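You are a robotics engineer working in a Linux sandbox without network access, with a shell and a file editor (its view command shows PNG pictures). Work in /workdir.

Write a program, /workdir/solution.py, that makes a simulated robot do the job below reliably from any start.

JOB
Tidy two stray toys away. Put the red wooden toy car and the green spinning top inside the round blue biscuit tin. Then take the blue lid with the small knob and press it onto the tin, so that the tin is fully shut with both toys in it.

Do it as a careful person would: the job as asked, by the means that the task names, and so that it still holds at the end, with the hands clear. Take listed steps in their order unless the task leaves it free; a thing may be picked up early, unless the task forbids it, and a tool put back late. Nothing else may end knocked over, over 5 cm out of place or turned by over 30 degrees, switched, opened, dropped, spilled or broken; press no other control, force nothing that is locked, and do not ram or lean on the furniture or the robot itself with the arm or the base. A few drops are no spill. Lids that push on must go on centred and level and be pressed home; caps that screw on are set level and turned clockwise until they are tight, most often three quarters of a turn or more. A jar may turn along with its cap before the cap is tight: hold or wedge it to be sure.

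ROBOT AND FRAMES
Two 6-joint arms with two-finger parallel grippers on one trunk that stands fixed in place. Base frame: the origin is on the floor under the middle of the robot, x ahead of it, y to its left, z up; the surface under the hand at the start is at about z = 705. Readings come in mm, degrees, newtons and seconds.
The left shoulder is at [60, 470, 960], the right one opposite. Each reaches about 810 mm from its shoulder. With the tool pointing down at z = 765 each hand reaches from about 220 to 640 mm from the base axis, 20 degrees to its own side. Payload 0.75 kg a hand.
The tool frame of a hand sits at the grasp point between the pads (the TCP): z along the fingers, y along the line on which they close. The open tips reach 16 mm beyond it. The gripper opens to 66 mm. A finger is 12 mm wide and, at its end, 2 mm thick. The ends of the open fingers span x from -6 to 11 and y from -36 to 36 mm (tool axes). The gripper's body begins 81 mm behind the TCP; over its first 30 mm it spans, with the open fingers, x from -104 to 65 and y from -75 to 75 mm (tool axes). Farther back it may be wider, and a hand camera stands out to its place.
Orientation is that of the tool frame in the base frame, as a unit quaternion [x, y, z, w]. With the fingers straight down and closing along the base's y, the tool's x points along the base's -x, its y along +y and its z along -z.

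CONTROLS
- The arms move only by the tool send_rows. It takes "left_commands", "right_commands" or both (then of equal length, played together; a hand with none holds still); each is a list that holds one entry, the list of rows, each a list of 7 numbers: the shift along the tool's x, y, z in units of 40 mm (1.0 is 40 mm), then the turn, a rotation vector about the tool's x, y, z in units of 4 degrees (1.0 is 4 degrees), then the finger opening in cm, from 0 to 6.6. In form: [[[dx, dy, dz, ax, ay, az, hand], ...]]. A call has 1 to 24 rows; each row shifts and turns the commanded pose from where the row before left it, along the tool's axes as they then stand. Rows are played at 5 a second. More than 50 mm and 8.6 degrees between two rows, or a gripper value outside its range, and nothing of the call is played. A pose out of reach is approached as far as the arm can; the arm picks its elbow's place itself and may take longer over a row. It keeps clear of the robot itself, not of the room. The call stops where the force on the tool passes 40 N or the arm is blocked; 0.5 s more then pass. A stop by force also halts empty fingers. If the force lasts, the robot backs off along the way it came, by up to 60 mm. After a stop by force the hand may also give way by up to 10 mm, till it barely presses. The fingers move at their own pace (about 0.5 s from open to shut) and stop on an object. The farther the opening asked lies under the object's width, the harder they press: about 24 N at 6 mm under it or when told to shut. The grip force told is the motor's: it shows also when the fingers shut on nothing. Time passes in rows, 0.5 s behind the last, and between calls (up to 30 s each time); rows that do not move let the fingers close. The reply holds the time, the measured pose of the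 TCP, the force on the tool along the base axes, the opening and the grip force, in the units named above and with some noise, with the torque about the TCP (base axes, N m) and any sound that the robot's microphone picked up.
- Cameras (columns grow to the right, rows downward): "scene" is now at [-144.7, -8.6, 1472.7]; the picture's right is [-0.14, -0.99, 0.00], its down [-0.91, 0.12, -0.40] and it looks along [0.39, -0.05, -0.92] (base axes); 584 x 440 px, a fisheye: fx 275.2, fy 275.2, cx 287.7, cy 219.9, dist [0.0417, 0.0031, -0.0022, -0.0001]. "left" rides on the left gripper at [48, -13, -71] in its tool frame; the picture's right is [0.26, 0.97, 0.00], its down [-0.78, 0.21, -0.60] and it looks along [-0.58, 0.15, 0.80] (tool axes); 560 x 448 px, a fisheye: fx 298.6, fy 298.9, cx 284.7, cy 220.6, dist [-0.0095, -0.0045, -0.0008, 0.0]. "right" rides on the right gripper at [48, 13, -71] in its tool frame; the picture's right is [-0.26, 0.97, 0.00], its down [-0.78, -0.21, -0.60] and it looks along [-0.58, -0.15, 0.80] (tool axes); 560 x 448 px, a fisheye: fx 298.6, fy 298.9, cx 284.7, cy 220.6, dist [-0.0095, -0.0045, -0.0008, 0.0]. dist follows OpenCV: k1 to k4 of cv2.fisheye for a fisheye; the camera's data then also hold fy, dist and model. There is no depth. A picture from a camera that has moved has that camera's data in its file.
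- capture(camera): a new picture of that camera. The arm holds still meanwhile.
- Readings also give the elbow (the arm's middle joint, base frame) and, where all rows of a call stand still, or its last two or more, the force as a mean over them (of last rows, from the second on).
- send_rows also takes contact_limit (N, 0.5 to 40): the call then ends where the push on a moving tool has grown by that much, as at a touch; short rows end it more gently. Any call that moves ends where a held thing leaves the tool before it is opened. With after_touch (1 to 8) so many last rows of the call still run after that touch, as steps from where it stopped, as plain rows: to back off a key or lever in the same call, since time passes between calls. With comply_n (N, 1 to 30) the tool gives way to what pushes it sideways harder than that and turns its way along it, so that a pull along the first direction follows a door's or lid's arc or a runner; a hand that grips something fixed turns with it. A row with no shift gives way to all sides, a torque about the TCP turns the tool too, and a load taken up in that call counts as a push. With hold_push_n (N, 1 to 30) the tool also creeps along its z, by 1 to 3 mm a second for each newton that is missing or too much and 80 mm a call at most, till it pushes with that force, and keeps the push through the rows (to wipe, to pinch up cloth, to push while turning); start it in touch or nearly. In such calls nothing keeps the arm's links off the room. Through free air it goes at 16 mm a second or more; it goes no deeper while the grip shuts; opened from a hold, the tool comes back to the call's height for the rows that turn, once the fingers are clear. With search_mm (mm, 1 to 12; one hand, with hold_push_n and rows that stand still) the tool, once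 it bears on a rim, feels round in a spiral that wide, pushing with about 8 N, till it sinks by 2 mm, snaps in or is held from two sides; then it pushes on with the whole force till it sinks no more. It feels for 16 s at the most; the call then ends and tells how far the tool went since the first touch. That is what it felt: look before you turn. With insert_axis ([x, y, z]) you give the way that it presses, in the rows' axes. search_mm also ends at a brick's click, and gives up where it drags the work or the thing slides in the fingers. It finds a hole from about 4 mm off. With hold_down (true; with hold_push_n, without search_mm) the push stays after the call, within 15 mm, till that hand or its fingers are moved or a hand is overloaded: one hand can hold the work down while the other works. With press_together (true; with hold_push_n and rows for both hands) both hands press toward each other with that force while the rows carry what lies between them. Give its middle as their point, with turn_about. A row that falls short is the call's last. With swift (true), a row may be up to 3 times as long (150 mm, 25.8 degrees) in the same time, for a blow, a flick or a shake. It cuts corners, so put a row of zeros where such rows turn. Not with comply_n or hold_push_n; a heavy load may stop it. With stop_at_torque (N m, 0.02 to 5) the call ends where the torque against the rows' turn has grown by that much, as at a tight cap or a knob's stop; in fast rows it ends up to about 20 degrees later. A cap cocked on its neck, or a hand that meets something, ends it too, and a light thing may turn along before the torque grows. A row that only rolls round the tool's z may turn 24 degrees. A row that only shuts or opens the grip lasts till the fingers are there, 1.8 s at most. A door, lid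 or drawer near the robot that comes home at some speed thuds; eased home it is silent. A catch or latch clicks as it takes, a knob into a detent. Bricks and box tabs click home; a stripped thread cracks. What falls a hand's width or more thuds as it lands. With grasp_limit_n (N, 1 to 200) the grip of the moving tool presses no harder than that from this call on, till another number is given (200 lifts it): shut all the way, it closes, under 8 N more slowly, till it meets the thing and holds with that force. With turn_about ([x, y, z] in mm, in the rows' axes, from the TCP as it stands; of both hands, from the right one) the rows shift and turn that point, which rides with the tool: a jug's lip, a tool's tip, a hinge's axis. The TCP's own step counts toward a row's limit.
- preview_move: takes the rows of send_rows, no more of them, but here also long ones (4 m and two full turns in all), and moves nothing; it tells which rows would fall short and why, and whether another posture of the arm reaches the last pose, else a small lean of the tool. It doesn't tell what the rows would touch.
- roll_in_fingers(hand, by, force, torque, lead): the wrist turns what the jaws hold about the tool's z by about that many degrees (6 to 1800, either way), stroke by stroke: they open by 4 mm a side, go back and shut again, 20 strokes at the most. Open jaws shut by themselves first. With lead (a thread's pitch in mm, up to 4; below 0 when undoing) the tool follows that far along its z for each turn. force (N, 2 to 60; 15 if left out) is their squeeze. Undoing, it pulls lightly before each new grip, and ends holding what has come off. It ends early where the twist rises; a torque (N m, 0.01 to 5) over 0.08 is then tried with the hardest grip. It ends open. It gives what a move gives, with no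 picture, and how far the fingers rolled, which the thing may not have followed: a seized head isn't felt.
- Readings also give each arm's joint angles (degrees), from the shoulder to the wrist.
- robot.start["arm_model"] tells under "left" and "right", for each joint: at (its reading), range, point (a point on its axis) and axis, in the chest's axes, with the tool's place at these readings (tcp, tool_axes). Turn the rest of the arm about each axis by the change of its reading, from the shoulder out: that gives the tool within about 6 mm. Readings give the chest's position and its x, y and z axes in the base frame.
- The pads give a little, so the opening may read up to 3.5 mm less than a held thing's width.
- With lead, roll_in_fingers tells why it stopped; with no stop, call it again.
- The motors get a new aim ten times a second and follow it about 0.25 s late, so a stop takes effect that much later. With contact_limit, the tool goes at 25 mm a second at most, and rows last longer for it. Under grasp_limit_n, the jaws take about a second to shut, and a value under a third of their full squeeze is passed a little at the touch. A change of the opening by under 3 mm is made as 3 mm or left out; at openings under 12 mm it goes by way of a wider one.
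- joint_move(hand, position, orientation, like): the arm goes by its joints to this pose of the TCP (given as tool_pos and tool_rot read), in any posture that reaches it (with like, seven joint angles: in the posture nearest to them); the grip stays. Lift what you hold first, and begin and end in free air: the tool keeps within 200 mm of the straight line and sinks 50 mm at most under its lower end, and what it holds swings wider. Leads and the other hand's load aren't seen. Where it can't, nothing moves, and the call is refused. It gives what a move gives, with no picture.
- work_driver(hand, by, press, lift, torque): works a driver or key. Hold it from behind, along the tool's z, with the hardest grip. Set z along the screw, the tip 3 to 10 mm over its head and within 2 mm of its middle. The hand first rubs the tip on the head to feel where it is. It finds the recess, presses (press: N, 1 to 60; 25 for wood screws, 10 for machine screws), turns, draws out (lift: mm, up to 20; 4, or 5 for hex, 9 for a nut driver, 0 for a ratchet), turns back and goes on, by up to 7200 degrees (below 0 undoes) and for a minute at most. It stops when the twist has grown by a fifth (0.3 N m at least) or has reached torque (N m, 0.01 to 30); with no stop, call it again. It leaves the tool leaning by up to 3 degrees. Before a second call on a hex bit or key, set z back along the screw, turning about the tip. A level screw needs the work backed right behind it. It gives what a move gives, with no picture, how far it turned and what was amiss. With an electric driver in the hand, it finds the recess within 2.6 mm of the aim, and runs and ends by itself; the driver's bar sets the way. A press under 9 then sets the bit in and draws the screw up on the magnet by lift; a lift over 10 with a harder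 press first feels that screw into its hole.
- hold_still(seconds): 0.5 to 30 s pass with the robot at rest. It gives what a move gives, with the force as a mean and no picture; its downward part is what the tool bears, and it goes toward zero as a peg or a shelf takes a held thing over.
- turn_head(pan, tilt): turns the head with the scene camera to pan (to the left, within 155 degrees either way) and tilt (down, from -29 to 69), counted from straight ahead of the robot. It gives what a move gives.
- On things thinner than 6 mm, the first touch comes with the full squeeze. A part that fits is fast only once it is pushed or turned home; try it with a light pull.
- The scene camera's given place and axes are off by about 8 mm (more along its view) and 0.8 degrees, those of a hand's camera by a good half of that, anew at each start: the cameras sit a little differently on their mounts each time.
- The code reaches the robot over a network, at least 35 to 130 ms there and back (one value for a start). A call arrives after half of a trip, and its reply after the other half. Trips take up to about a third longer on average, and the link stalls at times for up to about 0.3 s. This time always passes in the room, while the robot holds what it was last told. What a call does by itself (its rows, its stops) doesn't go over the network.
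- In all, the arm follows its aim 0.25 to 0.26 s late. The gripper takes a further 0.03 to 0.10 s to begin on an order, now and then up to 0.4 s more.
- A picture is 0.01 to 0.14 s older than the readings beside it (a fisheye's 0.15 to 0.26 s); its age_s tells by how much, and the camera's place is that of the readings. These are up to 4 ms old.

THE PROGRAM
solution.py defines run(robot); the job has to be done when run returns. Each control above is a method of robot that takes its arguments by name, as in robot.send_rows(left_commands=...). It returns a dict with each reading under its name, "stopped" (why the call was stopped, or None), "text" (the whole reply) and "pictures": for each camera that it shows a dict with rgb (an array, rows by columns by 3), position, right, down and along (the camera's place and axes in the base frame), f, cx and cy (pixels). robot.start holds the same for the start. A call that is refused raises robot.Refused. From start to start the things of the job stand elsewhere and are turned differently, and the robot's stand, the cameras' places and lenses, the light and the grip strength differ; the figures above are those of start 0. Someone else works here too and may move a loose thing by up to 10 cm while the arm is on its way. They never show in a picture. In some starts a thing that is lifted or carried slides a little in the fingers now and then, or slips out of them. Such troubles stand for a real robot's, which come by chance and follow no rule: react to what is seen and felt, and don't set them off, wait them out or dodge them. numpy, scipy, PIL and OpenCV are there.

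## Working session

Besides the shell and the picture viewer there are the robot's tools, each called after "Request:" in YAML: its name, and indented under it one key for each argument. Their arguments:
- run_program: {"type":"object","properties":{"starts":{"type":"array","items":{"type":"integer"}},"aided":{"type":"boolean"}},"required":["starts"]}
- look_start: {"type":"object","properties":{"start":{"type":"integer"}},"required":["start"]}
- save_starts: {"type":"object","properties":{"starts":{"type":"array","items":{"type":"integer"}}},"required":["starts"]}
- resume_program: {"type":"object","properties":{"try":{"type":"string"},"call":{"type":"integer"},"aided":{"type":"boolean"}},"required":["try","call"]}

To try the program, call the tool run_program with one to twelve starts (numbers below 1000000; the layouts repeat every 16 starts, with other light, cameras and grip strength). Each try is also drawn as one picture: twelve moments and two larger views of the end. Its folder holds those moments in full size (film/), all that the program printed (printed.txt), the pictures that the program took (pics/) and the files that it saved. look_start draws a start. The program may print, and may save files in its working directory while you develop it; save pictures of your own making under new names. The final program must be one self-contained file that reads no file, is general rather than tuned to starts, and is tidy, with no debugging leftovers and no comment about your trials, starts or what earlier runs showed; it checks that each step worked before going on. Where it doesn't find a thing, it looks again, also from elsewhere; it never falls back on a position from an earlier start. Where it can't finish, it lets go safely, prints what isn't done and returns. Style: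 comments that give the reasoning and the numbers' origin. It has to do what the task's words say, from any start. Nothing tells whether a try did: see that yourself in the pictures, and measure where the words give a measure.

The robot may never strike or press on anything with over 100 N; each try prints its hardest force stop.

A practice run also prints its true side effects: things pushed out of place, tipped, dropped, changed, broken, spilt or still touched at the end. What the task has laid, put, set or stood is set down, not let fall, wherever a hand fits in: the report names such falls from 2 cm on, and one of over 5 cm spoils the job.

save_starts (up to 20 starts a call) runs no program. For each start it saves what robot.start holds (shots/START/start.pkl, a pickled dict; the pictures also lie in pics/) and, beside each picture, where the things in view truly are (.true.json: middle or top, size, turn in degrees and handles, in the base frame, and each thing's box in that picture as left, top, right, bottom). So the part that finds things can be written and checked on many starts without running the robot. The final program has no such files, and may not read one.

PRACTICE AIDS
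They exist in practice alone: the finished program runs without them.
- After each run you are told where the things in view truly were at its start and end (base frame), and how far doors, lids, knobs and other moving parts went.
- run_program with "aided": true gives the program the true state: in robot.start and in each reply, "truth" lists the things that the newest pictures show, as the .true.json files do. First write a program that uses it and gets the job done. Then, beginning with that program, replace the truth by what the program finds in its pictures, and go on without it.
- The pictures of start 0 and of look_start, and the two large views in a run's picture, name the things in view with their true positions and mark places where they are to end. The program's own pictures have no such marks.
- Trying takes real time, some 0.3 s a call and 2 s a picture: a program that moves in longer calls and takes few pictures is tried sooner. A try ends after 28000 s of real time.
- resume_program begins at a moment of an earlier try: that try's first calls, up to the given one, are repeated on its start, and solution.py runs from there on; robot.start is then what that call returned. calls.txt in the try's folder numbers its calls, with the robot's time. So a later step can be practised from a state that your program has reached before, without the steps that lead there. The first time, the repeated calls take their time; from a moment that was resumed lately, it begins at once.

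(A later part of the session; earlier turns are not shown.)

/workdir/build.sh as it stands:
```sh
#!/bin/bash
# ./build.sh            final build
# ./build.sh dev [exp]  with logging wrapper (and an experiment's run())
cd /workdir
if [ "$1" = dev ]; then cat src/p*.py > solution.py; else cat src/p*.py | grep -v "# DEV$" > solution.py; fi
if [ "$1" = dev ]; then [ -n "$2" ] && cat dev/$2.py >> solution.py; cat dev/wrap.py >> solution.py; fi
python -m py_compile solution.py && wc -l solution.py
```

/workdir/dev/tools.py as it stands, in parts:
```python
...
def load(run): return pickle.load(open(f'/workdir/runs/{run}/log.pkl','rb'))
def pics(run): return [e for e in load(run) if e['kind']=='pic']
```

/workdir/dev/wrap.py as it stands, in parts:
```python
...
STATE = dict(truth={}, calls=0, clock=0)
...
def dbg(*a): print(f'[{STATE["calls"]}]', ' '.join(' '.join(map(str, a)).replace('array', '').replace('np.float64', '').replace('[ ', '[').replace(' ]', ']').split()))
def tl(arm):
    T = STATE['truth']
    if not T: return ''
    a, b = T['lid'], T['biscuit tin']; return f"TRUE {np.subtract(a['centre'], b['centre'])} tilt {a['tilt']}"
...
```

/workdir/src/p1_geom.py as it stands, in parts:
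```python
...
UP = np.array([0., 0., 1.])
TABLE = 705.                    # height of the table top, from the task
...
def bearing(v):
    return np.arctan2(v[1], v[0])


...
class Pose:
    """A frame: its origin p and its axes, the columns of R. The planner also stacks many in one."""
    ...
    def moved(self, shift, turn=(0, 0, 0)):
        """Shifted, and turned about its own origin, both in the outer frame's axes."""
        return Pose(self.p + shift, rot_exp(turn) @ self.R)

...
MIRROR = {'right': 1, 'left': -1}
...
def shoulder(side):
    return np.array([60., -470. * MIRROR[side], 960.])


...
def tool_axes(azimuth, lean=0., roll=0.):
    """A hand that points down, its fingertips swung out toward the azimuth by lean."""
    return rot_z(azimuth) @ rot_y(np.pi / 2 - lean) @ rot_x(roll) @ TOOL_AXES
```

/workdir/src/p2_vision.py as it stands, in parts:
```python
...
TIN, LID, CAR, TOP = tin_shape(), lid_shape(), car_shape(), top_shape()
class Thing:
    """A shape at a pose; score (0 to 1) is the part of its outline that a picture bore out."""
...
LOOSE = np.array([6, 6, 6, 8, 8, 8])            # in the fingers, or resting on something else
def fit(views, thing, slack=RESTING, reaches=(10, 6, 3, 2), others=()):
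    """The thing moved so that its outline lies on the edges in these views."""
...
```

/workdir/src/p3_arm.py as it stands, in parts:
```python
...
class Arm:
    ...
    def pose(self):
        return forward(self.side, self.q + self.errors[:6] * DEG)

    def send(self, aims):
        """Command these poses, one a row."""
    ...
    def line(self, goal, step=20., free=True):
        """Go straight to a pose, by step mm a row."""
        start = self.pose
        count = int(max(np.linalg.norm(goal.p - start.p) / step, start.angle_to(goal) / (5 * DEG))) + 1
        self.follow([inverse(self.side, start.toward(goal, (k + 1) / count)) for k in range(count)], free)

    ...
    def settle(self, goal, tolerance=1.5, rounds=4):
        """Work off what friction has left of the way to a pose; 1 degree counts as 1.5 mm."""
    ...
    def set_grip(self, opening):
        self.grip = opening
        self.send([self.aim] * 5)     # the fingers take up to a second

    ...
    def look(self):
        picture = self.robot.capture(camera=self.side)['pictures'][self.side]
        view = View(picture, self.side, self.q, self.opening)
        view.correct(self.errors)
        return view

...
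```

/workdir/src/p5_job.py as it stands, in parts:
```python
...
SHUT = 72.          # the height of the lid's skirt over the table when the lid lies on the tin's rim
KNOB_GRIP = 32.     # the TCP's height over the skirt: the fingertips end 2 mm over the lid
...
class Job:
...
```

```bash
cd /workdir && cat src/p5_job.py; cat dev/wrap.py dev/dv.py dev/tools.py
```

```text
# ---------------------------------------------------------------- the job

NAMES = {TIN: 'the tin', LID: 'the lid', CAR: 'the red car', TOP: 'the green top'}
# Views for the calibration: the thing aimed at, distance, lean and roll (degrees). They differ
# widely in the wrist's angles, so that each joint's offset shows.
SURVEY = {'right': [(TIN, 280, 25, 45), (TIN, 300, 0, 0), (LID, 280, 0, 75), (LID, 300, 25, 0),
                    (LID, 280, 0, -75), (TIN, 280, 15, -50)],
          'left': [(TIN, 280, 20, 60), (TIN, 330, 8, 0), (TIN, 280, 30, 10), (TIN, 280, 20, -70),
                   (TIN, 250, 8, -30)]}
# Views aimed at these spots cover all of the table that the arms can reach.
SWEEP = [np.array([x, y, TABLE]) for x in (340., 520.) for y in (-440, -220, 0, 220, 440)]
SHUT = 72.          # the height of the lid's skirt over the table when the lid lies on the tin's rim
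KNOB_GRIP = 32.     # the TCP's height over the skirt: the fingertips end 2 mm over the lid
PRESS = 22.         # N; firm, yet with the joints' friction still under the robot's 40 N stop


class Unfinished(Exception):
    """The job can't be taken further."""


class Job:
    def __init__(self, robot):
        self.robot = robot
        self.arms = {side: Arm(robot, side) for side in MIRROR}
        self.known = {}         # each thing as it was last seen
        self.views = []         # the views of the thing that is to be taken next
        self.out = set(self.arms.values())      # the arms that aren't parked
        self.load = None        # an arm that holds something, and where it took it

    # ---- keeping the arms out of each other's way

    def park(self, arm):
        if arm in self.out:
            arm.rise()
            arm.swing(Pose(shoulder(arm.side) + (250, 0, 20), tool_axes(0)))
            self.out.remove(arm)

    def use(self, side):
        for other in self.arms.values():
            if other.side != side:
                self.park(other)
        self.out.add(self.arms[side])
        return self.arms[side]

    # ---- finding things

    def overview(self):
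        return View(self.robot.capture(camera='scene')['pictures']['scene'])

    def look_at(self, spot, distance, roll=0., side=None):
        """A steep view of a spot, from the nearer arm unless one is named."""
        arm = self.use(side or ('left' if spot[1] > 0 else 'right'))
        pose = arm.viewpoint(spot, distance, 0, roll * DEG)
        if pose is None:
            raise Setback('no view of the spot')
        arm.rise()
        arm.swing(arm.cruising(pose))
        return arm.look()

    def besides(self, shape):
        return [thing for thing in self.known.values() if thing.shape is not shape]

    def follow(self, view, thing):
        """The thing as this view shows it: where it was or, if it has been moved, near by."""
        others = self.besides(thing.shape)
        again = fit([view], thing, others=others)
        if again.score > .75:
            return again
        return find(view, thing.shape, near=thing.p, others=others)

    def locate(self, shape, side=None):
        """Find a thing anew: where it was last seen, else all over the table. A close view confirms."""
        last = self.known.pop(shape, None) or find(self.overview(), shape, slack=ROUGH)
        hint = (last or self.known[TIN]).p
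        spots = sorted(SWEEP, key=lambda spot: flat_distance(spot, hint))
        looks = [(spot, 330, 0) for spot in spots]
        if last:
            looks = [(last.middle, 250, 0), (last.middle, 300, 60)] + looks
        for spot, distance, roll in looks:
            self.views = [self.look_at(spot, distance, roll, side)]
            thing = find(self.views[0], shape, others=self.besides(shape))
            if thing and (distance > 250 or flat_distance(thing.p, spot) > 40):
                self.views.append(self.look_at(thing.middle, 250, 0, side))
                thing = self.follow(self.views[1], thing)
            dbg('locate', NAMES[shape], spot, thing and (thing.p, round(thing.score, 2)))  # DEV
            if thing:
                self.known[shape] = thing
                return thing
        raise Unfinished(f'{NAMES[shape]} was not found')

    def in_tin(self, shape):
        return shape in self.known and flat_distance(self.known[shape].p, self.known[TIN].p) < TIN_RADIUS

    def survey(self):
        """Calibrate both arms; once more if the views disagree, as when a thing was moved."""
        for arm in self.arms.values():
            self.park(arm)
        self.robot.turn_head(pan=0, tilt=55)
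        view = self.overview()
        for shape in (TIN, LID):
            self.known[shape] = find(view, shape, slack=ROUGH)
        for _ in range(3):
            sightings = []
            for side in MIRROR:
                arm = self.use(side)
                arm.errors = np.zeros(12)
                for aim, distance, lean, roll in SURVEY[side]:
                    pose = arm.viewpoint(self.known[aim].p + 40 * UP, distance, lean * DEG, roll * DEG)
                    if pose is None:
                        continue
                    arm.swing(pose)
                    view, others = arm.look(), []
                    for shape in (TIN, LID):
                        thing = find(view, shape, near=self.known[shape].p, slack=ROUGH, others=others)
                        if thing and thing.score > .7:
                            sightings.append((view, thing))
                        others = [thing or self.known[TIN]]
            self.known[TIN], self.known[LID], score = calibrate(self.arms, sightings)
            dbg('survey', len(sightings), round(score, 2), self.known[TIN].p, self.known[LID].p)  # DEV
            if score > .7:
                return
        raise Unfinished('the arms could not be calibrated')

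    # ---- taking and letting go

    def take(self, arm, shape, hold, width):
        """Take a thing with the tool at the pose hold(thing), and lift it."""
        thing = self.known[shape]
        before = hold(thing) @ Pose((0, 0, -RUN_UP))
        arm.grip = OPEN
        arm.rise()
        arm.swing(arm.cruising(before))
        arm.line(before)
        again = self.follow(arm.look(), thing)
        dbg('last look', again and (again.p - thing.p, round(again.pose.angle_to(thing.pose) / DEG), round(again.score, 2)))  # DEV
        if again:
            self.known[shape] = again
        if not again or flat_distance(again.p, thing.p) > 8 or hold(again).angle_to(hold(thing)) > 10 * DEG:
            raise Setback(f'{NAMES[shape]} is not where it was')
        tool = hold(again)
        arm.line(tool @ Pose((0, 0, -30)), 8)
        arm.settle(tool @ Pose((0, 0, -30)), 2)
        arm.line(tool @ Pose((0, 0, -6)), 6)
        arm.line(tool, 3)
        arm.settle(tool, 2, 2)
        arm.set_grip(0)
        dbg('gripped', arm.side, arm.opening, arm.pose.p - tool.p, 'lean', round(lean_of(tool.R) / DEG))  # DEV
        if abs(arm.opening - width) > 7:
            raise Setback(f'the fingers missed {NAMES[shape]}')
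        self.load = arm, arm.pose
        held = arm.pose.inverse() @ again.pose
        del self.known[shape]
        arm.line(arm.pose.moved(20 * UP), 7, free=False)
        arm.rise()
        return held

    def in_hand(self, arm, views, shape, held, width):
        """The thing's pose in the hand, in which it may have slid."""
        if arm.opening < width - 12:
            raise Setback(f'{NAMES[shape]} has slipped out')
        thing = fit(views, Thing(shape, arm.pose @ held), LOOSE, (24, 16, 10, 6, 3, 2))
        dbg('in hand', thing.p - (arm.pose @ held).p, rot_log(thing.pose.R @ (arm.pose @ held).R.T) / DEG, round(thing.score, 2), arm.opening)  # DEV
        return arm.pose.inverse() @ thing.pose if thing.score > .3 else held

    def let_go(self, arm):
        self.load = None
        arm.set_grip(min(OPEN, arm.opening + PLAY + 1))
        arm.line(arm.pose.moved(20 * UP), 7, free=False)
        arm.rise()

    def recover(self):
        """After a setback: put back what is still held, and lift the hands clear."""
        if self.load and self.load[0].opening > 8:
            arm, home = self.load
            arm.rise()
            arm.line(arm.cruising(home))
            arm.line(home.moved(20 * UP))
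            arm.line(home, 5, free=False)
        self.load = None
        for arm in self.out:
            if arm.pose.p[2] < CRUISE - 10:
                self.let_go(arm)
            arm.set_grip(OPEN)

    # ---- the toys

    def put_in(self, shape):
        """Set a toy down in the tin, unless it is seen to lie there already."""
        toy = self.locate(shape)
        if self.in_tin(shape):
            return True
        tin = self.known[TIN]
        inside = [self.known[other] for other in (CAR, TOP) if self.in_tin(other)]
        fixed = np.vstack([thing.skin for thing in self.besides(shape)])
        grasp = choose_grasp(toy, tin, inside, fixed, clutter(self.views, toy.p, list(self.known.values())))
        if grasp is None:
            raise Unfinished(f'no hand can take {NAMES[shape]} to the tin')
        arm = self.use(grasp.side)
        held = self.take(arm, shape, lambda thing: thing.pose @ grasp.tool, grasp.width)

        tool, cost = setting_down(arm.side, shape, held, grasp.width, tin, inside)
        arm.swing(arm.cruising(tool), 25)
        view = arm.look()
        held = self.in_hand(arm, [view], shape, held, grasp.width)
        again = fit([view], tin, others=[Thing(shape, arm.pose @ held)])
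        dbg('tin', again.p - tin.p, round(again.score, 2))  # DEV
        if again.score < .4:
            raise Setback('the tin is not where it was')
        tool, cost = setting_down(arm.side, shape, held, grasp.width, again, inside)
        dbg('place', round(cost), 'lean', round(lean_of(tool.R) / DEG), (tool @ held).p - tin.p)  # DEV
        arm.swing(arm.cruising(tool), 25)
        arm.line(tool.moved(70 * UP))
        arm.settle(tool.moved(70 * UP), 2)
        arm.line(tool.moved(15 * UP), 10)
        arm.settle(tool.moved(15 * UP), 2, 2)
        arm.line(tool.moved(-UP), 4, free=False)
        dbg('down', arm.pose.p - tool.p, arm.force)  # DEV
        self.known[shape] = Thing(shape, arm.pose @ held)
        self.let_go(arm)
        arm.grip = OPEN
        return False

    # ---- the lid

    def put_lid_on(self):
        tin = self.locate(TIN, 'right')
        from_above = self.views[-1]
        lid = self.locate(LID, 'right')
        arm, watcher = self.arms['right'], self.arms['left']
        self.out.add(watcher)
        watcher.swing(watcher.viewpoint(tin.p + 45 * UP, 350, 28 * DEG))
        R = tool_axes(bearing(lid.p - shoulder(arm.side)))
        held = self.take(arm, LID, lambda thing: Pose(thing.p + KNOB_GRIP * UP, R), KNOB_WIDTH)
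        watched = watcher.look()
        tin = fit([from_above, watched], tin)
        watched_tin = fit([watched], tin)
        dbg('tin', tin.p, round(tin.score, 2), watched_tin.p - tin.p, round(watched_tin.score, 2))  # DEV
        R = tool_axes(bearing(tin.p - shoulder(arm.side)))

        def over(height):
            return Pose(tin.p + height * UP - R @ held.p, R)

        arm.line(over(CRUISE - TABLE - KNOB_GRIP), 25)
        arm.line(over(100), 6)
        arm.settle(over(100))
        views = [arm.look(), watcher.look()]
        held = self.in_hand(arm, views, LID, held, KNOB_WIDTH)
        again = fit(views[1:], watched_tin, others=[Thing(LID, arm.pose @ held)])
        dbg('tin', again.p - watched_tin.p, round(again.score, 2))  # DEV
        for height in (94, 91, 89, 89):
            arm.nudge(held.p, tin.p + height * UP)
        dbg('over', (arm.pose @ held).p - tin.p, tl(watcher))  # DEV
        arm.nudge(held.p, tin.p + (SHUT + 1) * UP, free=False)
        for _ in range(4):
            held = self.in_hand(arm, [arm.look(), watcher.look()], LID, held, KNOB_WIDTH)
            lid = arm.pose @ held
            dbg('low', lid.p - tin.p, lid.R[:2, 2] / DEG, arm.force, tl(watcher))  # DEV
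            if lid.p[2] < TABLE + SHUT + 3.5:
                break
            arm.nudge(held.p, (*(lid.p - 2.5 * heading(bearing(lid.R[:, 2])))[:2], TABLE + SHUT + 1), 1, free=False)
        for _ in range(9):
            arm.send([arm.aim.moved(-3 * UP)] * 2)
            dbg('press', (arm.pose @ held).p - tin.p, arm.force)  # DEV
            if arm.force[2] > PRESS + 6:
                break
        arm.line(arm.pose, 5, free=False)
        self.let_go(arm)
        lid = fit([arm.look(), watcher.look()], Thing(LID, Pose(tin.p + SHUT * UP)), LOOSE)
        dbg('end', lid.p - tin.p, lid.pose.R[:2, 2] / DEG, round(lid.score, 2), tl(watcher))  # DEV
        return True

    def persist(self, step, *args):
        """Repeat a step until it sees its work done."""
        trouble = 'it would not stay'
        for _ in range(8):
            try:
                if step(*args):
                    return
            except Setback as setback:
                trouble = setback
                dbg('SETBACK', setback)  # DEV
                self.recover()
        raise Unfinished(trouble)


def run(robot):
    job = Job(robot)
    job.survey()
    job.persist(job.put_in, CAR)
    job.persist(job.put_in, TOP)
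    job.persist(job.put_lid_on)
    for arm in job.arms.values():
        job.park(arm)


# ================= DEV ONLY: logging wrapper
import pickle as _pickle, traceback as _tb, time as _time
np.set_printoptions(suppress=True, linewidth=170, precision=1)
LOG = []
STATE = dict(truth={}, calls=0, clock=0)
class _Robot:
    def __init__(s, r): s._r = r; s.start = r.start; s.Refused = r.Refused; s._note(r.start)
    def _note(s, r):
        for t in r.get('truth') or []:
            if not (t['name'] == 'toy car' and t['centre'][1] < -450): STATE['truth'][t['name']] = t
        STATE['clock'] = r.get('clock', STATE['clock'])
    def __getattr__(s, name):
        f = getattr(s._r, name)
        def call(**kw):
            r = f(**kw); STATE['calls'] += 1; s._note(r); STATE['last'] = r
            if name == 'capture' and kw['camera'] == 'scene':
                LOG.append(dict(kind='pic', cam='scene', side=None, pic=r['pictures']['scene'], truth=r.get('truth'), call=STATE['calls']))
            if name != 'capture':
                LOG.append(dict(kind='call', name=name, kw=kw, r={k: v for k, v in r.items() if k != 'pictures'}, call=STATE['calls']))
                snd = [l for l in r['text'].split('\n') if not l.startswith(('left', 'right', 'clock', 'chest', 'head', 'stopped')) and l.strip()]
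                if r.get('stopped') or snd: print(f'  [call {STATE["calls"]}]', r.get('stopped'), snd)
            return r
        return call
_look = Arm.look
def _logged_look(self):
    v = _look(self); r = STATE['last']
    LOG.append(dict(kind='pic', cam=self.side, side=self.side, pic=r['pictures'][self.side], q=self.q, opening=self.opening,
                    errors=self.errors.copy(), truth=r.get('truth'), call=STATE['calls']))
    return v
Arm.look = _logged_look
def dbg(*a): print(f'[{STATE["calls"]}]', ' '.join(' '.join(map(str, a)).replace('array', '').replace('np.float64', '').replace('[ ', '[').replace(' ]', ']').split()))
def tl(arm):
    T = STATE['truth']
    if not T: return ''
    a, b = T['lid'], T['biscuit tin']; return f"TRUE {np.subtract(a['centre'], b['centre'])} tilt {a['tilt']}"
def true_thing(shape):
    t = STATE['truth'][{id(CAR): 'toy car', id(TOP): 'spinning top', id(LID): 'lid', id(TIN): 'biscuit tin'}[id(shape)]]
    return Thing(shape, Pose([*t['centre'][:2], TABLE], rot_z(t['yaw'] * DEG)) @ shape.rests[0])
_run = run
def run(robot):
    try: _run(_Robot(robot))
    except Exception: print(_tb.format_exc())
    finally: _pickle.dump(LOG, open('log.pkl', 'wb'))
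# dev helpers on top of the real source
import sys; sys.path.insert(0,'/workdir/dev')
from tools import *
for _f in sorted(glob.glob('/workdir/src/p*.py')): exec(compile(open(_f).read(),_f,'exec'))
def mkview(e):
    if e['cam']=='scene': return View(e['pic'])
    v=View(e['pic'],e['side'],e['q'],e['opening']); v.correct(e.get('errors',np.zeros(12))); v.rgb=e['pic']['rgb']; return v
def startviews(s):
    d=pickle.load(open(f'/workdir/shots/{s}/start.pkl','rb')); V={'scene':View(d['pictures']['scene'])}
    for side in MIRROR:
        V[side]=View(d['pictures'][side],side,joint_angles(side,d),d[side+'_opening'])
    for k in V: V[k].rgb=d['pictures'][k]['rgb']
    T=[t for c in V for t in json.load(open(f'/workdir/shots/{s}/pics/000_{c}.true.json'))['things']]
    return V,T
def tr(T,name): return [t for t in T if t['name']==name and not (name=='toy car' and t['centre'][1]<-450)][0]
def truething(T,name):
    t=tr(T,name); sh={'toy car':CAR,'spinning top':TOP,'lid':LID,'biscuit tin':TIN}[name]
    return Thing(sh,Pose([*t['centre'][:2],TABLE],rot_z(t['yaw']*DEG))@sh.rests[0])
def draw(view,rgb,things,crop=None,scale=1,others=(),reach=2):
    im=cv2.resize(rgb,None,fx=scale,fy=scale,interpolation=cv2.INTER_CUBIC) if scale!=1 else rgb.copy()
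    for t in things:
        e=t.shape.outline(t.pose.to_local(view.camera.p)); X=t.pose.to_world(e[:,:3])
        if t is not view.fingers: X=X[view.visible(X+.7*unit(e[:,12:]@t.pose.R.T),[t,*others])]
        for u in (view.pixels(X)+.5)*scale-.5: cv2.circle(im,(int(round(u[0])),int(round(u[1]))),1 if scale>1 else 0,(255,0,255),-1)
        for u in (find_edges(view,t,reach,others)[1]+.5)*scale-.5: cv2.circle(im,(int(round(u[0])),int(round(u[1]))),1 if scale>1 else 0,(0,255,255),-1)
    if crop is not None:
        c=((view.pixels(crop[0])+.5)*scale).astype(int); h=int(crop[1]*scale); im=np.pad(im,((h,h),(h,h),(0,0))); c=np.clip(c,0,[im.shape[1]-2*h,im.shape[0]-2*h]); im=im[c[1]:c[1]+2*h,c[0]:c[0]+2*h]
    return im

np.set_printoptions(suppress=True,linewidth=170,precision=1)
def calviews(runs=('007_start9','007_start12','003_start2','003_start8','005_start10')):
    """(name, view, errors, truth list) for calibrated runs"""
    Z=pickle.load(open('/workdir/dev/Z.pkl','rb'))
    for run in runs:
        P=pics(run); T=[t for e in P for t in e['truth']]
        for k,e in enumerate(P):
            if not e['side'] or e['cam']=='scene': continue
            z=Z[run,e['side']] if (run,e['side']) in Z else pickle.load(open(f'/workdir/dev/cal_{run}.pkl','rb'))[e['side']]
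            v=mkview(e); v.correct(z); yield f'{run[9:]}{e["side"][0]}{k}',v,z,T
import sys, pickle, json, glob, os
import numpy as np, cv2
from PIL import Image
def sheet(ims, cols, out, scale=1.0, labels=None):
    ims=[np.ascontiguousarray(i) if scale==1 else cv2.resize(i,None,fx=scale,fy=scale,interpolation=cv2.INTER_AREA if scale<1 else cv2.INTER_CUBIC) for i in ims]
    h=max(i.shape[0] for i in ims); w=max(i.shape[1] for i in ims); rows=(len(ims)+cols-1)//cols
    W=np.zeros((rows*h,cols*w,3),np.uint8)
    for k,i in enumerate(ims):
        i=i.copy()
        if labels: cv2.putText(i,str(labels[k]),(4,14),0,.45,(255,255,0),1,cv2.LINE_AA)
        W[(k//cols)*h:(k//cols)*h+i.shape[0],(k%cols)*w:(k%cols)*w+i.shape[1]]=i
    Image.fromarray(W).save('/workdir/view/'+out)
def load(run): return pickle.load(open(f'/workdir/runs/{run}/log.pkl','rb'))
def pics(run): return [e for e in load(run) if e['kind']=='pic']
```

```bash
cd /workdir && cat runs/010_start0/printed.txt; ls runs/010_start0 runs/010_start0/film; ls runs
```

```text
[27] survey 19 0.93 [298.7 -133.3 705.] [401.5 -349.3 705.]
[31] locate the red car [340. -220. 705.] None
[36] locate the red car [340. 0. 705.] (([426.3, 163.7, 703.]), (1.0))
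[39] last look (([-78.5, 4.5, 1.5]), 0, (0.96))
[39] SETBACK the red car is not where it was
[45] locate the red car [347.8 168.1 738.7] (([348.5, 168.2, 703.6]), (0.97))
[48] last look (([-1.3, -0.4, 1.2]), 0, (0.87))
[52] gripped left 37.4 [1.6 -0.7 0.3] lean 12
[56] in hand [-2.1 -0.8 -0.5] [-0.2 0.7 0.7] 0.75 37.4
[56] tin [-1.5 1.5 -0.2] 0.57
[56] place 7 lean 15 [-25.3 -7.8 5.4]
[62] down [-2.4 1.8 0.8] [-7.5 24.2 9.4]
[70] locate the red car [272.4 -136.9 745.3] (([275.1, -138.2, 707.7]), (0.92))
[73] locate the green top [469.8 -57.2 713.1] (([469.6, -36.7, 726.9]), (0.87))
[76] last look (([-0.6, 0.1, -0.1]), 1, (0.77))
[82] gripped right 48.8 [1.3 0.9 1.4] lean 5
[86] in hand [-0.2 -1.5 0.7] [-0.7 1.1 0.8] 0.65 48.8
[86] tin [-0.1 -0.8 -0.9] 0.38
[86] SETBACK the tin is not where it was
[96] locate the green top [474.6 -56.2 709.9] (([472.1, -36. , 726.8]), (0.86))
[99] last look (([0.6, 0.6, 0.3]), 1, (0.79))
[107] gripped right 48.8 [1. -0. -0.2] lean 5
[111] in hand [-0.2 -1.1 -0.3] [-4.2 -0.5 3.6] 0.7 48.4
[111] tin [-0. -0.7 -1.1] 0.56
[111] place 4 lean 15 [37.7 28.9 32.4]
[116] down [1. 1.1 -2.] [-6.2 -9.3 6.8]
[121] locate the green top [335.2 -107. 731.6] (([341.6, -100.5, 727.9]), (0.82))
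[123] locate the tin [298.7 -133.3 746.9] (([299. , -133.3, 704.3]), (0.92))
[125] locate the lid [401.5 -349.3 711.5] (([401.4, -348.9, 705.4]), (1.0))
[129] last look (([0.1, 0.3, 0.4]), 3, (1.0))
[133] gripped right 18.9 [3. 0.7 0.4] lean 0
[136] tin [298.8 -133.3 704.3] 0.87 [-1.5 1.1 1.6] 0.89
[141] in hand [-1. 1.8 0.2] [-0.2 -0.7 0.] 0.64 18.7
[141] tin [-0.1 0.4 1.6] 0.78
[145] over [0.8 -0.2 88.5] TRUE [3. -1. 62.] tilt 1
[148] in hand [-1.5 -0. -0.5] [-2.4 3.8 -0.1] 0.55 19.2
[148] low [0.8 2.3 79.8] [4. 3.8] [-2. -4.9 12.8] TRUE [3. 1. 53.] tilt 5
[151] in hand [0. -0. -0.1] [-0. 0.2 -0.] 0.56 19.1
[151] low [0.9 2.4 79.6] [4.1 3.8] [-3.8 -9.2 10.5] TRUE [4. 2. 53.] tilt 5
[154] in hand [-0.2 -0.1 0.] [0.1 -0. -0.] 0.55 19.1
[154] low [0.8 2.5 79.5] [4.1 3.7] [-2.8 -7.5 11.3] TRUE [4. 2. 53.] tilt 5
[157] in hand [-0.1 -0. 0.1] [0.1 -0.1 0.] 0.55 19.1
[157] low [0.7 2.6 79.5] [4. 3.5] [0.1 -2.9 11.3] TRUE [4. 2. 53.] tilt 5
[159] press [0.6 2.6 79.5] [-2.4 -7.4 14.6]
[160] press [0.8 2.8 79.4] [-0.3 -3.1 23.6]
[161] press [0.9 2.9 79.3] [-1. -5. 27.7]
[162] press [1.1 3.2 79.3] [-3.5 -7.4 32.4]
[168] end [-0.3 1.3 72.9] [-0.4 -0.3] 0.7 TRUE [0. 0. 47.] tilt 0
runs/010_start0:
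calls.txt
film
film.png
log.pkl
pics
printed.txt
solution.py

runs/010_start0/film:
00_0s.png
01_14s.png
02_39s.png
03_54s.png
04_73s.png
05_100s.png
06_121s.png
07_157s.png
08_185s.png
09_220s.png
10_277s.png
11_311s.png
002_start0
003_start2
003_start8
004_start7
005_start10
006_start3
007_start12
007_start9
008_start0
009_start0
010_start0
```

View /workdir/runs/010_start0/film.png

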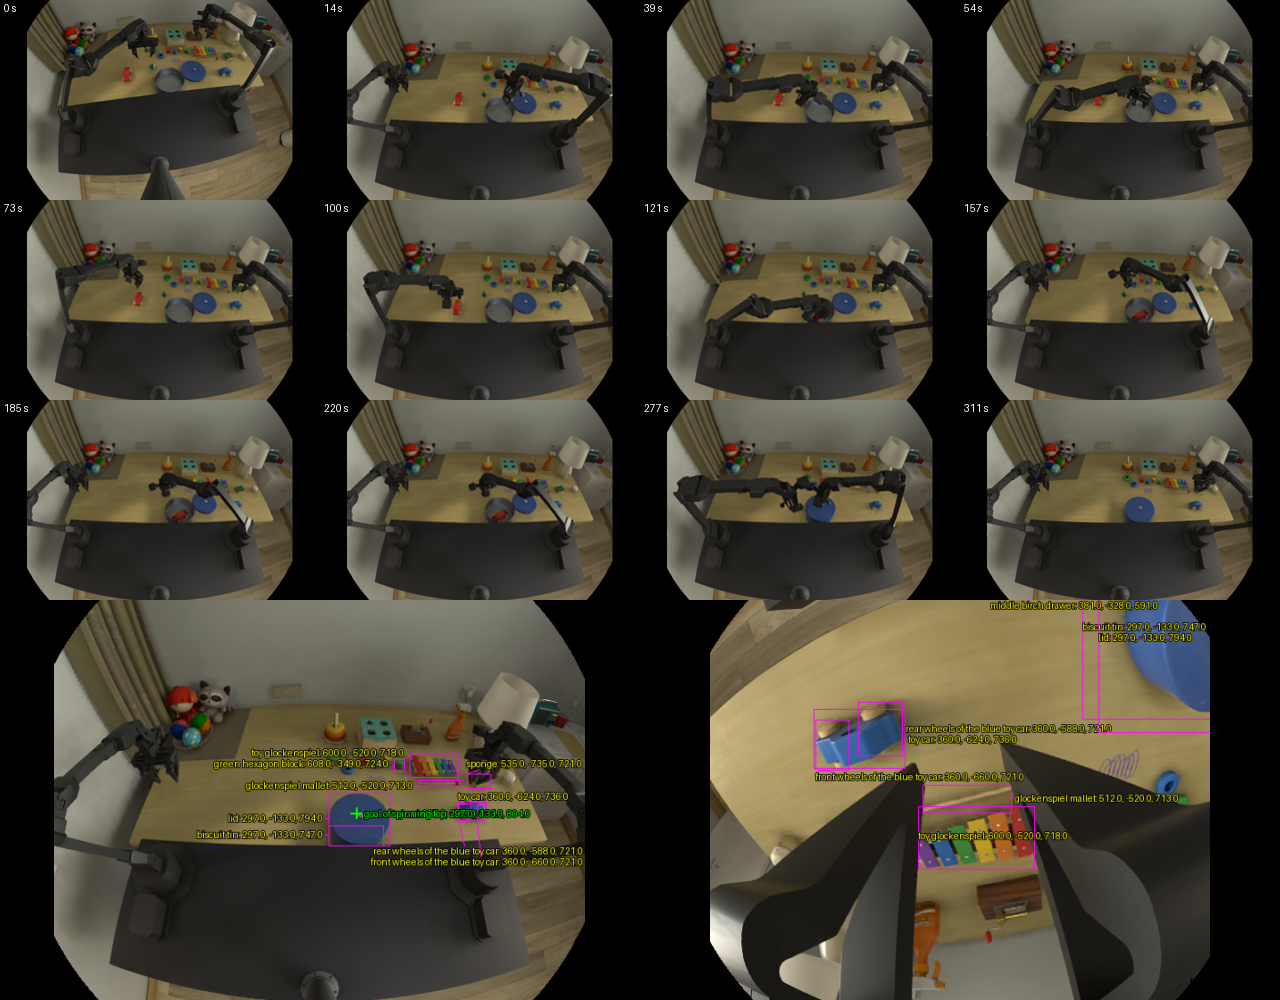

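```bash
cd /workdir && python -c "
import json
for c in ('scene','right'):
    d=json.load(open(f'shots/0/pics/000_{c}.true.json'))
    print({k:v for k,v in d.items() if k!='things'})
    for t in d['things']:
        if any(w in t['name'] for w in ('lid','tin','goal','top','car')): print(t)
"; tail -12 runs/010_start0/calls.txt | cut -c1-200; cat dev/exp7.py
```

```text
{'time_s': 0.0}
{'name': 'toy car', 'centre': [428.0, 160.0, 736.0], 'size': [125.0, 62.0, 62.0], 'yaw': -3.0, 'tilt': 0, 'foot_top_z': [705.0, 767.0], 'box': [211, 148, 227, 180]}
{'name': 'biscuit tin', 'centre': [297.0, -135.0, 747.0], 'size': [196.0, 196.0, 85.0], 'yaw': 88.0, 'tilt': 0, 'foot_top_z': [705.0, 790.0], 'box': [282, 148, 346, 206]}
{'name': 'spinning top', 'centre': [469.0, -43.0, 728.0], 'size': [68.0, 50.0, 45.0], 'yaw': -75.0, 'tilt': 0, 'foot_top_z': [705.0, 750.0], 'box': [268, 139, 286, 154]}
{'name': 'lid', 'centre': [400.0, -350.0, 722.0], 'size': [202.0, 202.0, 34.0], 'yaw': -90.0, 'tilt': 0, 'foot_top_z': [705.0, 739.0], 'handles': [[400.0, -350.0, 734.0]], 'box': [338, 133, 395, 182]}
{'name': 'rear wheels of the red toy car', 'centre': [392.0, 162.0, 721.0], 'moves': 'turns', 'axis': [0.06, 1.0, 0.0], 'pivot': [392.0, 162.0, 721.0], 'now': -0.0, 'shut_open': [0.0, 360.0], 'box': [210, 167, 230, 179]}
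{'name': 'front wheels of the red toy car', 'centre': [464.0, 158.0, 721.0], 'moves': 'turns', 'axis': [0.06, 1.0, 0.0], 'pivot': [464.0, 158.0, 721.0], 'now': -0.0, 'shut_open': [0.0, 360.0], 'box': [211, 150, 230, 160]}
{'name': 'rear wheels of the blue toy car', 'centre': [360.0, -588.0, 721.0], 'moves': 'turns', 'axis': [1.0, 0.0, 0.0], 'pivot': [360.0, -588.0, 721.0], 'now': 0.0, 'shut_open': [0.0, 360.0], 'box': [422, 150, 436, 169]}
{'name': 'shape sorter lid', 'centre': [763.0, -265.0, 794.0], 'moves': 'turns', 'axis': [0.0, 1.0, 0.0], 'pivot': [842.0, -265.0, 791.0], 'now': -0.0, 'shut_open': [0.0, 115.0], 'box': [302, 62, 347, 91]}
{'name': 'toy car', 'centre': [360.0, -624.0, 736.0], 'size': [125.0, 62.0, 62.0], 'yaw': -90.0, 'tilt': 0, 'foot_top_z': [705.0, 767.0], 'box': [421, 145, 453, 166]}
{'time_s': 0.0}
{'name': 'toy car', 'centre': [428.0, 160.0, 736.0], 'size': [125.0, 62.0, 62.0], 'yaw': -3.0, 'tilt': 0, 'foot_top_z': [705.0, 767.0], 'box': [545, -2, 594, 74]}
{'name': 'biscuit tin', 'centre': [297.0, -135.0, 747.0], 'size': [196.0, 196.0, 85.0], 'yaw': 88.0, 'tilt': 0, 'foot_top_z': [705.0, 790.0], 'box': [327, -109, 571, 57]}
{'name': 'spinning top', 'centre': [469.0, -43.0, 728.0], 'size': [68.0, 50.0, 45.0], 'yaw': -75.0, 'tilt': 0, 'foot_top_z': [705.0, 750.0], 'box': [470, 19, 536, 76]}
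{'name': 'lid', 'centre': [400.0, -350.0, 722.0], 'size': [202.0, 202.0, 34.0], 'yaw': -90.0, 'tilt': 0, 'foot_top_z': [705.0, 739.0], 'handles': [[400.0, -350.0, 734.0]], 'box': [163, -48, 363, 119]}
{'name': 'rear wheels of the red toy car', 'centre': [392.0, 162.0, 721.0], 'moves': 'turns', 'axis': [0.06, 1.0, 0.0], 'pivot': [392.0, 162.0, 721.0], 'now': -0.0, 'shut_open': [0.0, 360.0], 'box': [551, -10, 571, 17]}
{'name': 'front wheels of the red toy car', 'centre': [464.0, 158.0, 721.0], 'moves': 'turns', 'axis': [0.06, 1.0, 0.0], 'pivot': [464.0, 158.0, 721.0], 'now': -0.0, 'shut_open': [0.0, 360.0], 'box': [554, 26, 585, 65]}
{'name': 'rear wheels of the blue toy car', 'centre': [360.0, -588.0, 721.0], 'moves': 'turns', 'axis': [1.0, 0.0, 0.0], 'pivot': [360.0, -588.0, 721.0], 'now': 0.0, 'shut_open': [0.0, 360.0], 'box': [54, 49, 112, 115]}
{'name': 'shape sorter lid', 'centre': [763.0, -265.0, 794.0], 'moves': 'turns', 'axis': [0.0, 1.0, 0.0], 'pivot': [842.0, -265.0, 791.0], 'now': -0.0, 'shut_open': [0.0, 115.0], 'box': [339, 235, 444, 325]}
{'name': 'toy car', 'centre': [360.0, -624.0, 736.0], 'size': [125.0, 62.0, 62.0], 'yaw': -90.0, 'tilt': 0, 'foot_top_z': [705.0, 767.0], 'box': [27, 57, 109, 131]}
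159 294.5 s send_rows
160 295.6 s send_rows
161 296.6 s send_rows
162 297.7 s send_rows
163 298.7 s send_rows
164 300.6 s send_rows
165 302.0 s send_rows
166 303.3 s send_rows
167 303.4 s capture
168 303.6 s capture
169 307.2 s send_rows
170 311.2 s send_rows

def run(robot):
    job = Job(robot); job.survey()
    R, L = job.arms['right'], job.arms['left']; tin, lid = job.known[TIN], job.known[LID]
    def tl():
        a, b = STATE['truth']['lid'], STATE['truth']['biscuit tin']; return np.subtract(a['centre'], b['centre']), a['foot_top_z'], a['tilt'], b['centre'][:2]
    az = bearing(lid.p - shoulder('right')); az2 = bearing(tin.p - shoulder('right'))
    L.swing(L.viewpoint(tin.p + 45 * UP, 320, 25 * DEG)); vl = L.look(); tinl = fit([vl], tin); dbg('tin L', tinl.p, tinl.score, L.pose.p)
    job.park(L)
    R.swing(R.viewpoint(tin.p + 84 * UP, 200)); tin = fit([R.look()], tin); dbg('tin R', tin.p, tin.score)
    g = Pose(lid.p + (13 + 16 + 3) * UP, tool_axes(az))
    R.swing(g.moved(150 * UP)); R.line(g.moved(90 * UP)); v = R.look(); lid = fit([v], lid); dbg('lid', lid.p, lid.score)
    g = Pose((*lid.p[:2], TABLE + 13 + 16 + 3), tool_axes(az))
    R.line(g.moved(15 * UP)); R.settle(g.moved(15 * UP), 1); R.line(g, 5); R.settle(g, 1); dbg('at knob', R.pose.p - g.p)
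    R.set_grip(0); dbg('opening', R.opening, STATE['last']['right_grip_force'])
    held = R.pose.inverse() @ Pose((*lid.p[:2], TABLE))
    L.swing(L.viewpoint(tin.p + 45 * UP, 320, 25 * DEG)); vl = L.look(); tinl = fit([vl], tinl)
    R.line(g.moved(110 * UP))
    def over(d, dz): return Pose(tin.p + (*d, dz), rot_z(az2 - az)) @ held.inverse()
    R.swing(over((0, 0), 105)); S = np.array([5, 5, 5, 4, 4, 1.])
    for d in ((3, 0), (0, 3), (-3, 0), (0, -3), (1.5, 0), (0, 1.5), (-1.5, 0), (0, -1.5), (0, 0)):
        R.line(over(d, 97), 5); R.settle(over(d, 97), 1.5)
        f = fit([R.look()], Thing(LID, R.pose @ held), S); e = R.pose @ held; held = R.pose.inverse() @ f.pose
        for z in (93, 90, 88, 88): R.nudge(held.p, tin.p + (*d, z))
        e2 = R.pose @ held; fl = fit([L.look()], Thing(LID, e2), S)
        dbg(d, 'inhand', f.p - e.p, f.pose.R[:2, 2] / DEG, 'at', e2.p - tin.p, e2.R[:2, 2] / DEG, 'left', fl.p - tinl.p, fl.pose.R[:2, 2] / DEG, tl())
        R.nudge(held.p, tin.p + (*d, 74), free=False); e2 = R.pose @ held; fl = fit([L.look()], Thing(LID, e2), S)
        dbg('    low', e2.p - tin.p, R.force, 'left', fl.p - tinl.p, fl.pose.R[:2, 2] / DEG, tl())
        if d == (0, 0): break
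        R.line(R.pose.moved(22 * UP), 4, free=False)
        t2 = fit([L.look()], tinl, others=[Thing(LID, R.pose @ held)]); tin.pose.p[:2] += (t2.p - tinl.p)[:2]; dbg('    tin moved', t2.p - tinl.p) if flat_distance(t2.p, tinl.p) > .5 else 0; tinl = t2
    for k in range(7):
        R.send([R.aim.moved(-2 * UP), R.aim.moved(-4 * UP)] + [R.aim.moved(-4 * UP)] * 2); L.look(); dbg(' push', (R.pose @ held).p - tin.p, R.force, tl())
    R.line(R.pose.moved(2 * UP), free=False); R.set_grip(50); R.line(R.pose.moved(100 * UP), free=False); R.look(); L.look(); dbg(tl(), STATE['truth']['lid'])
```

View /workdir/start0/pics/000_scene.png

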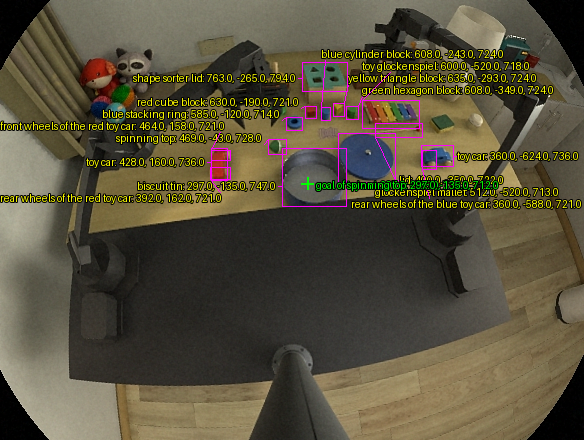

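```bash
cd /workdir && cat > dev/mkresume.py <<'EOF'
# usage: python dev/mkresume.py RUN CALL  -> dev/res.py with the calibration of that run (prepend to an experiment)
import sys; sys.path.insert(0,'/workdir/dev')
from dv import *
run,call=sys.argv[1],int(sys.argv[2])
E={}
for e in pics(run):
    if e['side'] and e['call']<=call: E[e['side']]=e['errors']
print('ERR =',{k:np.round(v,4).tolist() for k,v in E.items()})
print('''
def resumed(robot):
    pictures = {s: robot.capture(camera=s)['pictures'][s] for s in MIRROR}
    robot.start = dict(robot.start, pictures=pictures)
    job = Job(robot)
    for s, arm in job.arms.items():
        arm.errors = np.array(ERR[s])
    return job
''')
EOF
python dev/mkresume.py 010_start0 168 > dev/exp8.py && cat >> dev/exp8.py <<'EOF'
def run(robot):
    job = resumed(robot); R, L = job.arms['right'], job.arms['left']
    lid = fit([R.look(), L.look()], Thing(LID, Pose((298.5, -133, TABLE + SHUT))), LOOSE); dbg(lid.p, lid.score, tl(L))
    g = Pose(lid.p + KNOB_GRIP * UP, tool_axes(bearing(lid.p - shoulder('right'))))
    def pull():
        R.set_grip(40)
        R.line(g.moved(30 * UP)); R.settle(g.moved(30 * UP), 1); R.line(g, 4); R.settle(g, 1); R.set_grip(0); dbg('grip', R.opening, R.pose.p - g.p, R.force)
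        for k in range(4):
            R.send([R.aim.moved(4 * UP)] * 3); L.look(); dbg('pull', R.pose.p - g.p, R.force, tl(L), STATE['truth']['biscuit tin']['centre'])
        for k in range(4):
            R.send([R.aim.moved(-4 * UP)] * 3)
        L.look(); dbg('back', R.pose.p - g.p, R.force, tl(L))
        R.line(R.pose, 5, free=False)
        R.set_grip(40); R.line(g.moved(45 * UP), 5)
    pull()
    R.set_grip(0)
    t = g.moved(22 * UP); R.line(t, 3); R.settle(t, 1)
    for k in range(14):
        R.send([R.aim.moved(-3 * UP)] * 3); dbg('press', R.pose.p - g.p, R.force)
        if R.force[2] > 32: break
    L.look(); dbg(tl(L), STATE['truth']['lid'])
    R.line(g.moved(45 * UP), 4, free=False)
    pull(); L.look(); dbg(tl(L), STATE['truth']['lid'])
EOF
./build.sh dev exp8
```

```text
1360 solution.py
```

Request:
resume_program:
  try: "010_start0"
  call: 168
  aided: true

```text
start 0: the program ran to its end; ended at 386 s after 72 calls; force stops 0; side effects: none; picture: runs/011_start0/film.png
truly, at the start (base frame, mm): toy car middle [428.0, 160.0, 736.0], turned -3.0 degrees; biscuit tin middle [297.0, -135.0, 747.0], turned 88.0 degrees; spinning top middle [469.0, -43.0, 728.0], turned -75.0 degrees; lid middle [400.0, -350.0, 722.0], turned -90.0 degrees; rear wheels of the red toy car middle [392.0, 162.0, 721.0], turned to -0.0 degrees (shut 0.0, open 360.0); front wheels of the red toy car middle [464.0, 158.0, 721.0], turned to -0.0 degrees (shut 0.0, open 360.0); green hexagon block middle [608.0, -349.0, 724.0], turned -39.0 degrees; yellow triangle block middle [635.0, -293.0, 724.0], turned -56.0 degrees; blue cylinder block middle [608.0, -243.0, 724.0], turned -73.0 degrees; glockenspiel mallet middle [512.0, -520.0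, 713.0], turned -90.0 degrees; toy glockenspiel middle [600.0, -520.0, 718.0], turned -90.0 degrees; blue stacking ring middle [585.0, -120.0, 714.0], turned -90.0 degrees; red cube block middle [630.0, -190.0, 721.0], turned -90.0 degrees; rear wheels of the blue toy car middle [360.0, -588.0, 721.0], turned to 0.0 degrees (shut 0.0, open 360.0); shape sorter lid middle [763.0, -265.0, 794.0], turned to -0.0 degrees (shut 0.0, open 115.0); toy car middle [360.0, -624.0, 736.0], turned -90.0 degrees
truly, at the end (base frame, mm): biscuit tin middle [294.0, -138.0, 747.0], turned 88.0 degrees; lid middle [294.0, -138.0, 793.0], turned -57.0 degrees; blue stacking ring middle [585.0, -120.0, 714.0], turned -90.0 degrees; middle birch drawer middle [381.0, -328.0, 591.0], slid to 0.0 (shut 0.0, open 304.0); blue cylinder block middle [608.0, -243.0, 724.0], turned -73.0 degrees; left birch drawer middle [381.0, 94.0, 591.0], slid to 0.0 (shut 0.0, open 304.0); red cube block middle [630.0, -190.0, 721.0], turned -90.0 degrees; yellow triangle block middle [635.0, -293.0, 724.0], turned -56.0 degrees; green hexagon block middle [608.0, -349.0, 724.0], turned -39.0 degrees; green stacking ring middle [665.0, -65.0, 714.0], turned -90.0 degrees
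truly, parts that move: rear wheels of the red toy car turns from 0 (shut) to 360 (open) degrees: -0 at the start, -285.1 to -0 on the way, -284.5 at the end; front wheels of the red toy car turns from 0 (shut) to 360 (open) degrees: -0 at the start, -277.6 to -0 on the way, -273 at the end; rear wheels of the blue toy car turns from 0 (shut) to 360 (open) degrees: 0 at the start, 0 to 0 on the way, 0 at the end; shape sorter lid turns from 0 (shut) to 115 (open) degrees: -0 at the start, -0 to -0 on the way, -0 at the end; front wheels of the blue toy car turns from 0 (shut) to 360 (open) degrees: 0 at the start, 0 to 0 on the way, 0 at the end; middle birch drawer slides from 0 (shut) to 304 (open) mm: 0 at the start, 0 to 0 on the way, 0 at the end; left birch drawer slides from 0 (shut) to 304 (open) mm: 0 at the start, 0 to 0 on the way, 0 at the end
[4] [298.4 -131.9 777.3] 0.6693877551020408 TRUE [0. 0. 47.] tilt 0
  [call 11] None ['heard: snap']
[11] grip 18.7 [0.2 0. -0.1] [-1. 0.5 4.5]
[13] pull [0. -0.1 -0.6] [-1. -0.4 0.6] TRUE [0. 0. 46.] tilt 0 [297.0, -133.0, 747.0]
  [call 14] None ['heard: pop']
[15] pull [-1.2 -1.8 -0.7] [1.8 3. -2.8] TRUE [0. 0. 46.] tilt 0 [296.0, -134.0, 747.0]
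  [call 16] None ['heard: pop']
[17] pull [-1.9 -2.9 -0.7] [2.9 4.5 -6.2] TRUE [0. -1. 46.] tilt 1 [295.0, -135.0, 747.0]
[19] pull [-2.7 -3.7 1.2] [4.4 6. -8.1] TRUE [-1. 0. 48.] tilt 1 [295.0, -136.0, 747.0]
[24] back [-1.1 -2.2 0.2] [-2.6 -1.9 11.] TRUE [0. 1. 47.] tilt 0
  [call 25] None ['heard: snap']
[34] press [-0.9 -0.4 19.6] [4.5 6.5 -5.5]
[35] press [-0.7 -0.2 19.7] [2.8 4. -0.1]
[36] press [0.2 1.1 19.6] [0. 1.7 2.5]
[37] press [1.1 2.1 19.5] [-0.2 -0.8 4.]
[38] press [1.5 2.8 19.4] [1. 0.7 3.5]
[39] press [2.1 3.8 17.2] [2.5 1.6 6.2]
[40] press [2.1 3.6 14.8] [0.4 1.1 9.8]
[41] press [2.2 3.6 14.9] [-4.7 -5.1 15.]
[42] press [2.4 3.9 14.8] [-4.3 -6.1 20.6]
[43] press [2.6 4. 14.8] [-3.5 -6.6 28.2]
[44] press [2.9 4.2 14.8] [-5.9 -7.1 32.3]
[45] TRUE [0. 0. 46.] tilt 0 {'name': 'lid', 'centre': [295.0, -135.0, 793.0], 'size': [202.0, 202.0, 34.0], 'yaw': -57.0, 'tilt': 0, 'foot_top_z': [776.0, 810.0], 'handles': [[295.0, -135.0, 805.0]]}
[55] grip 18.7 [0. -0.8 -1.3] [0. -0.2 5.6]
[57] pull [0. -0.8 -1.4] [3.1 3.4 -0.3] TRUE [0. 0. 45.] tilt 0 [296.0, -135.0, 747.0]
  [call 58] None ['heard: pop']
[59] pull [-0.8 -2.2 -0.5] [1.9 1.9 -5.4] TRUE [0. -1. 46.] tilt 0 [295.0, -136.0, 747.0]
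[61] pull [-2.1 -3.9 -0.3] [4.9 5.8 -8.7] TRUE [-1. -1. 46.] tilt 1 [294.0, -138.0, 747.0]
[63] pull [-2.8 -4.5 1.3] [ 4.2 5.7 -10.] TRUE [0. -1. 48.] tilt 1 [293.0, -139.0, 747.0]
[68] back [-1.4 -2.9 0.3] [-0.9 -1.9 10.] TRUE [0. 0. 47.] tilt 0
  [call 69] None ['heard: snap']
[72] TRUE [0. 0. 46.] tilt 0 {'name': 'lid', 'centre': [294.0, -138.0, 793.0], 'size': [202.0, 202.0, 34.0], 'yaw': -57.0, 'tilt': 0, 'foot_top_z': [776.0, 810.0], 'handles': [[294.0, -138.0, 805.0]]}
```

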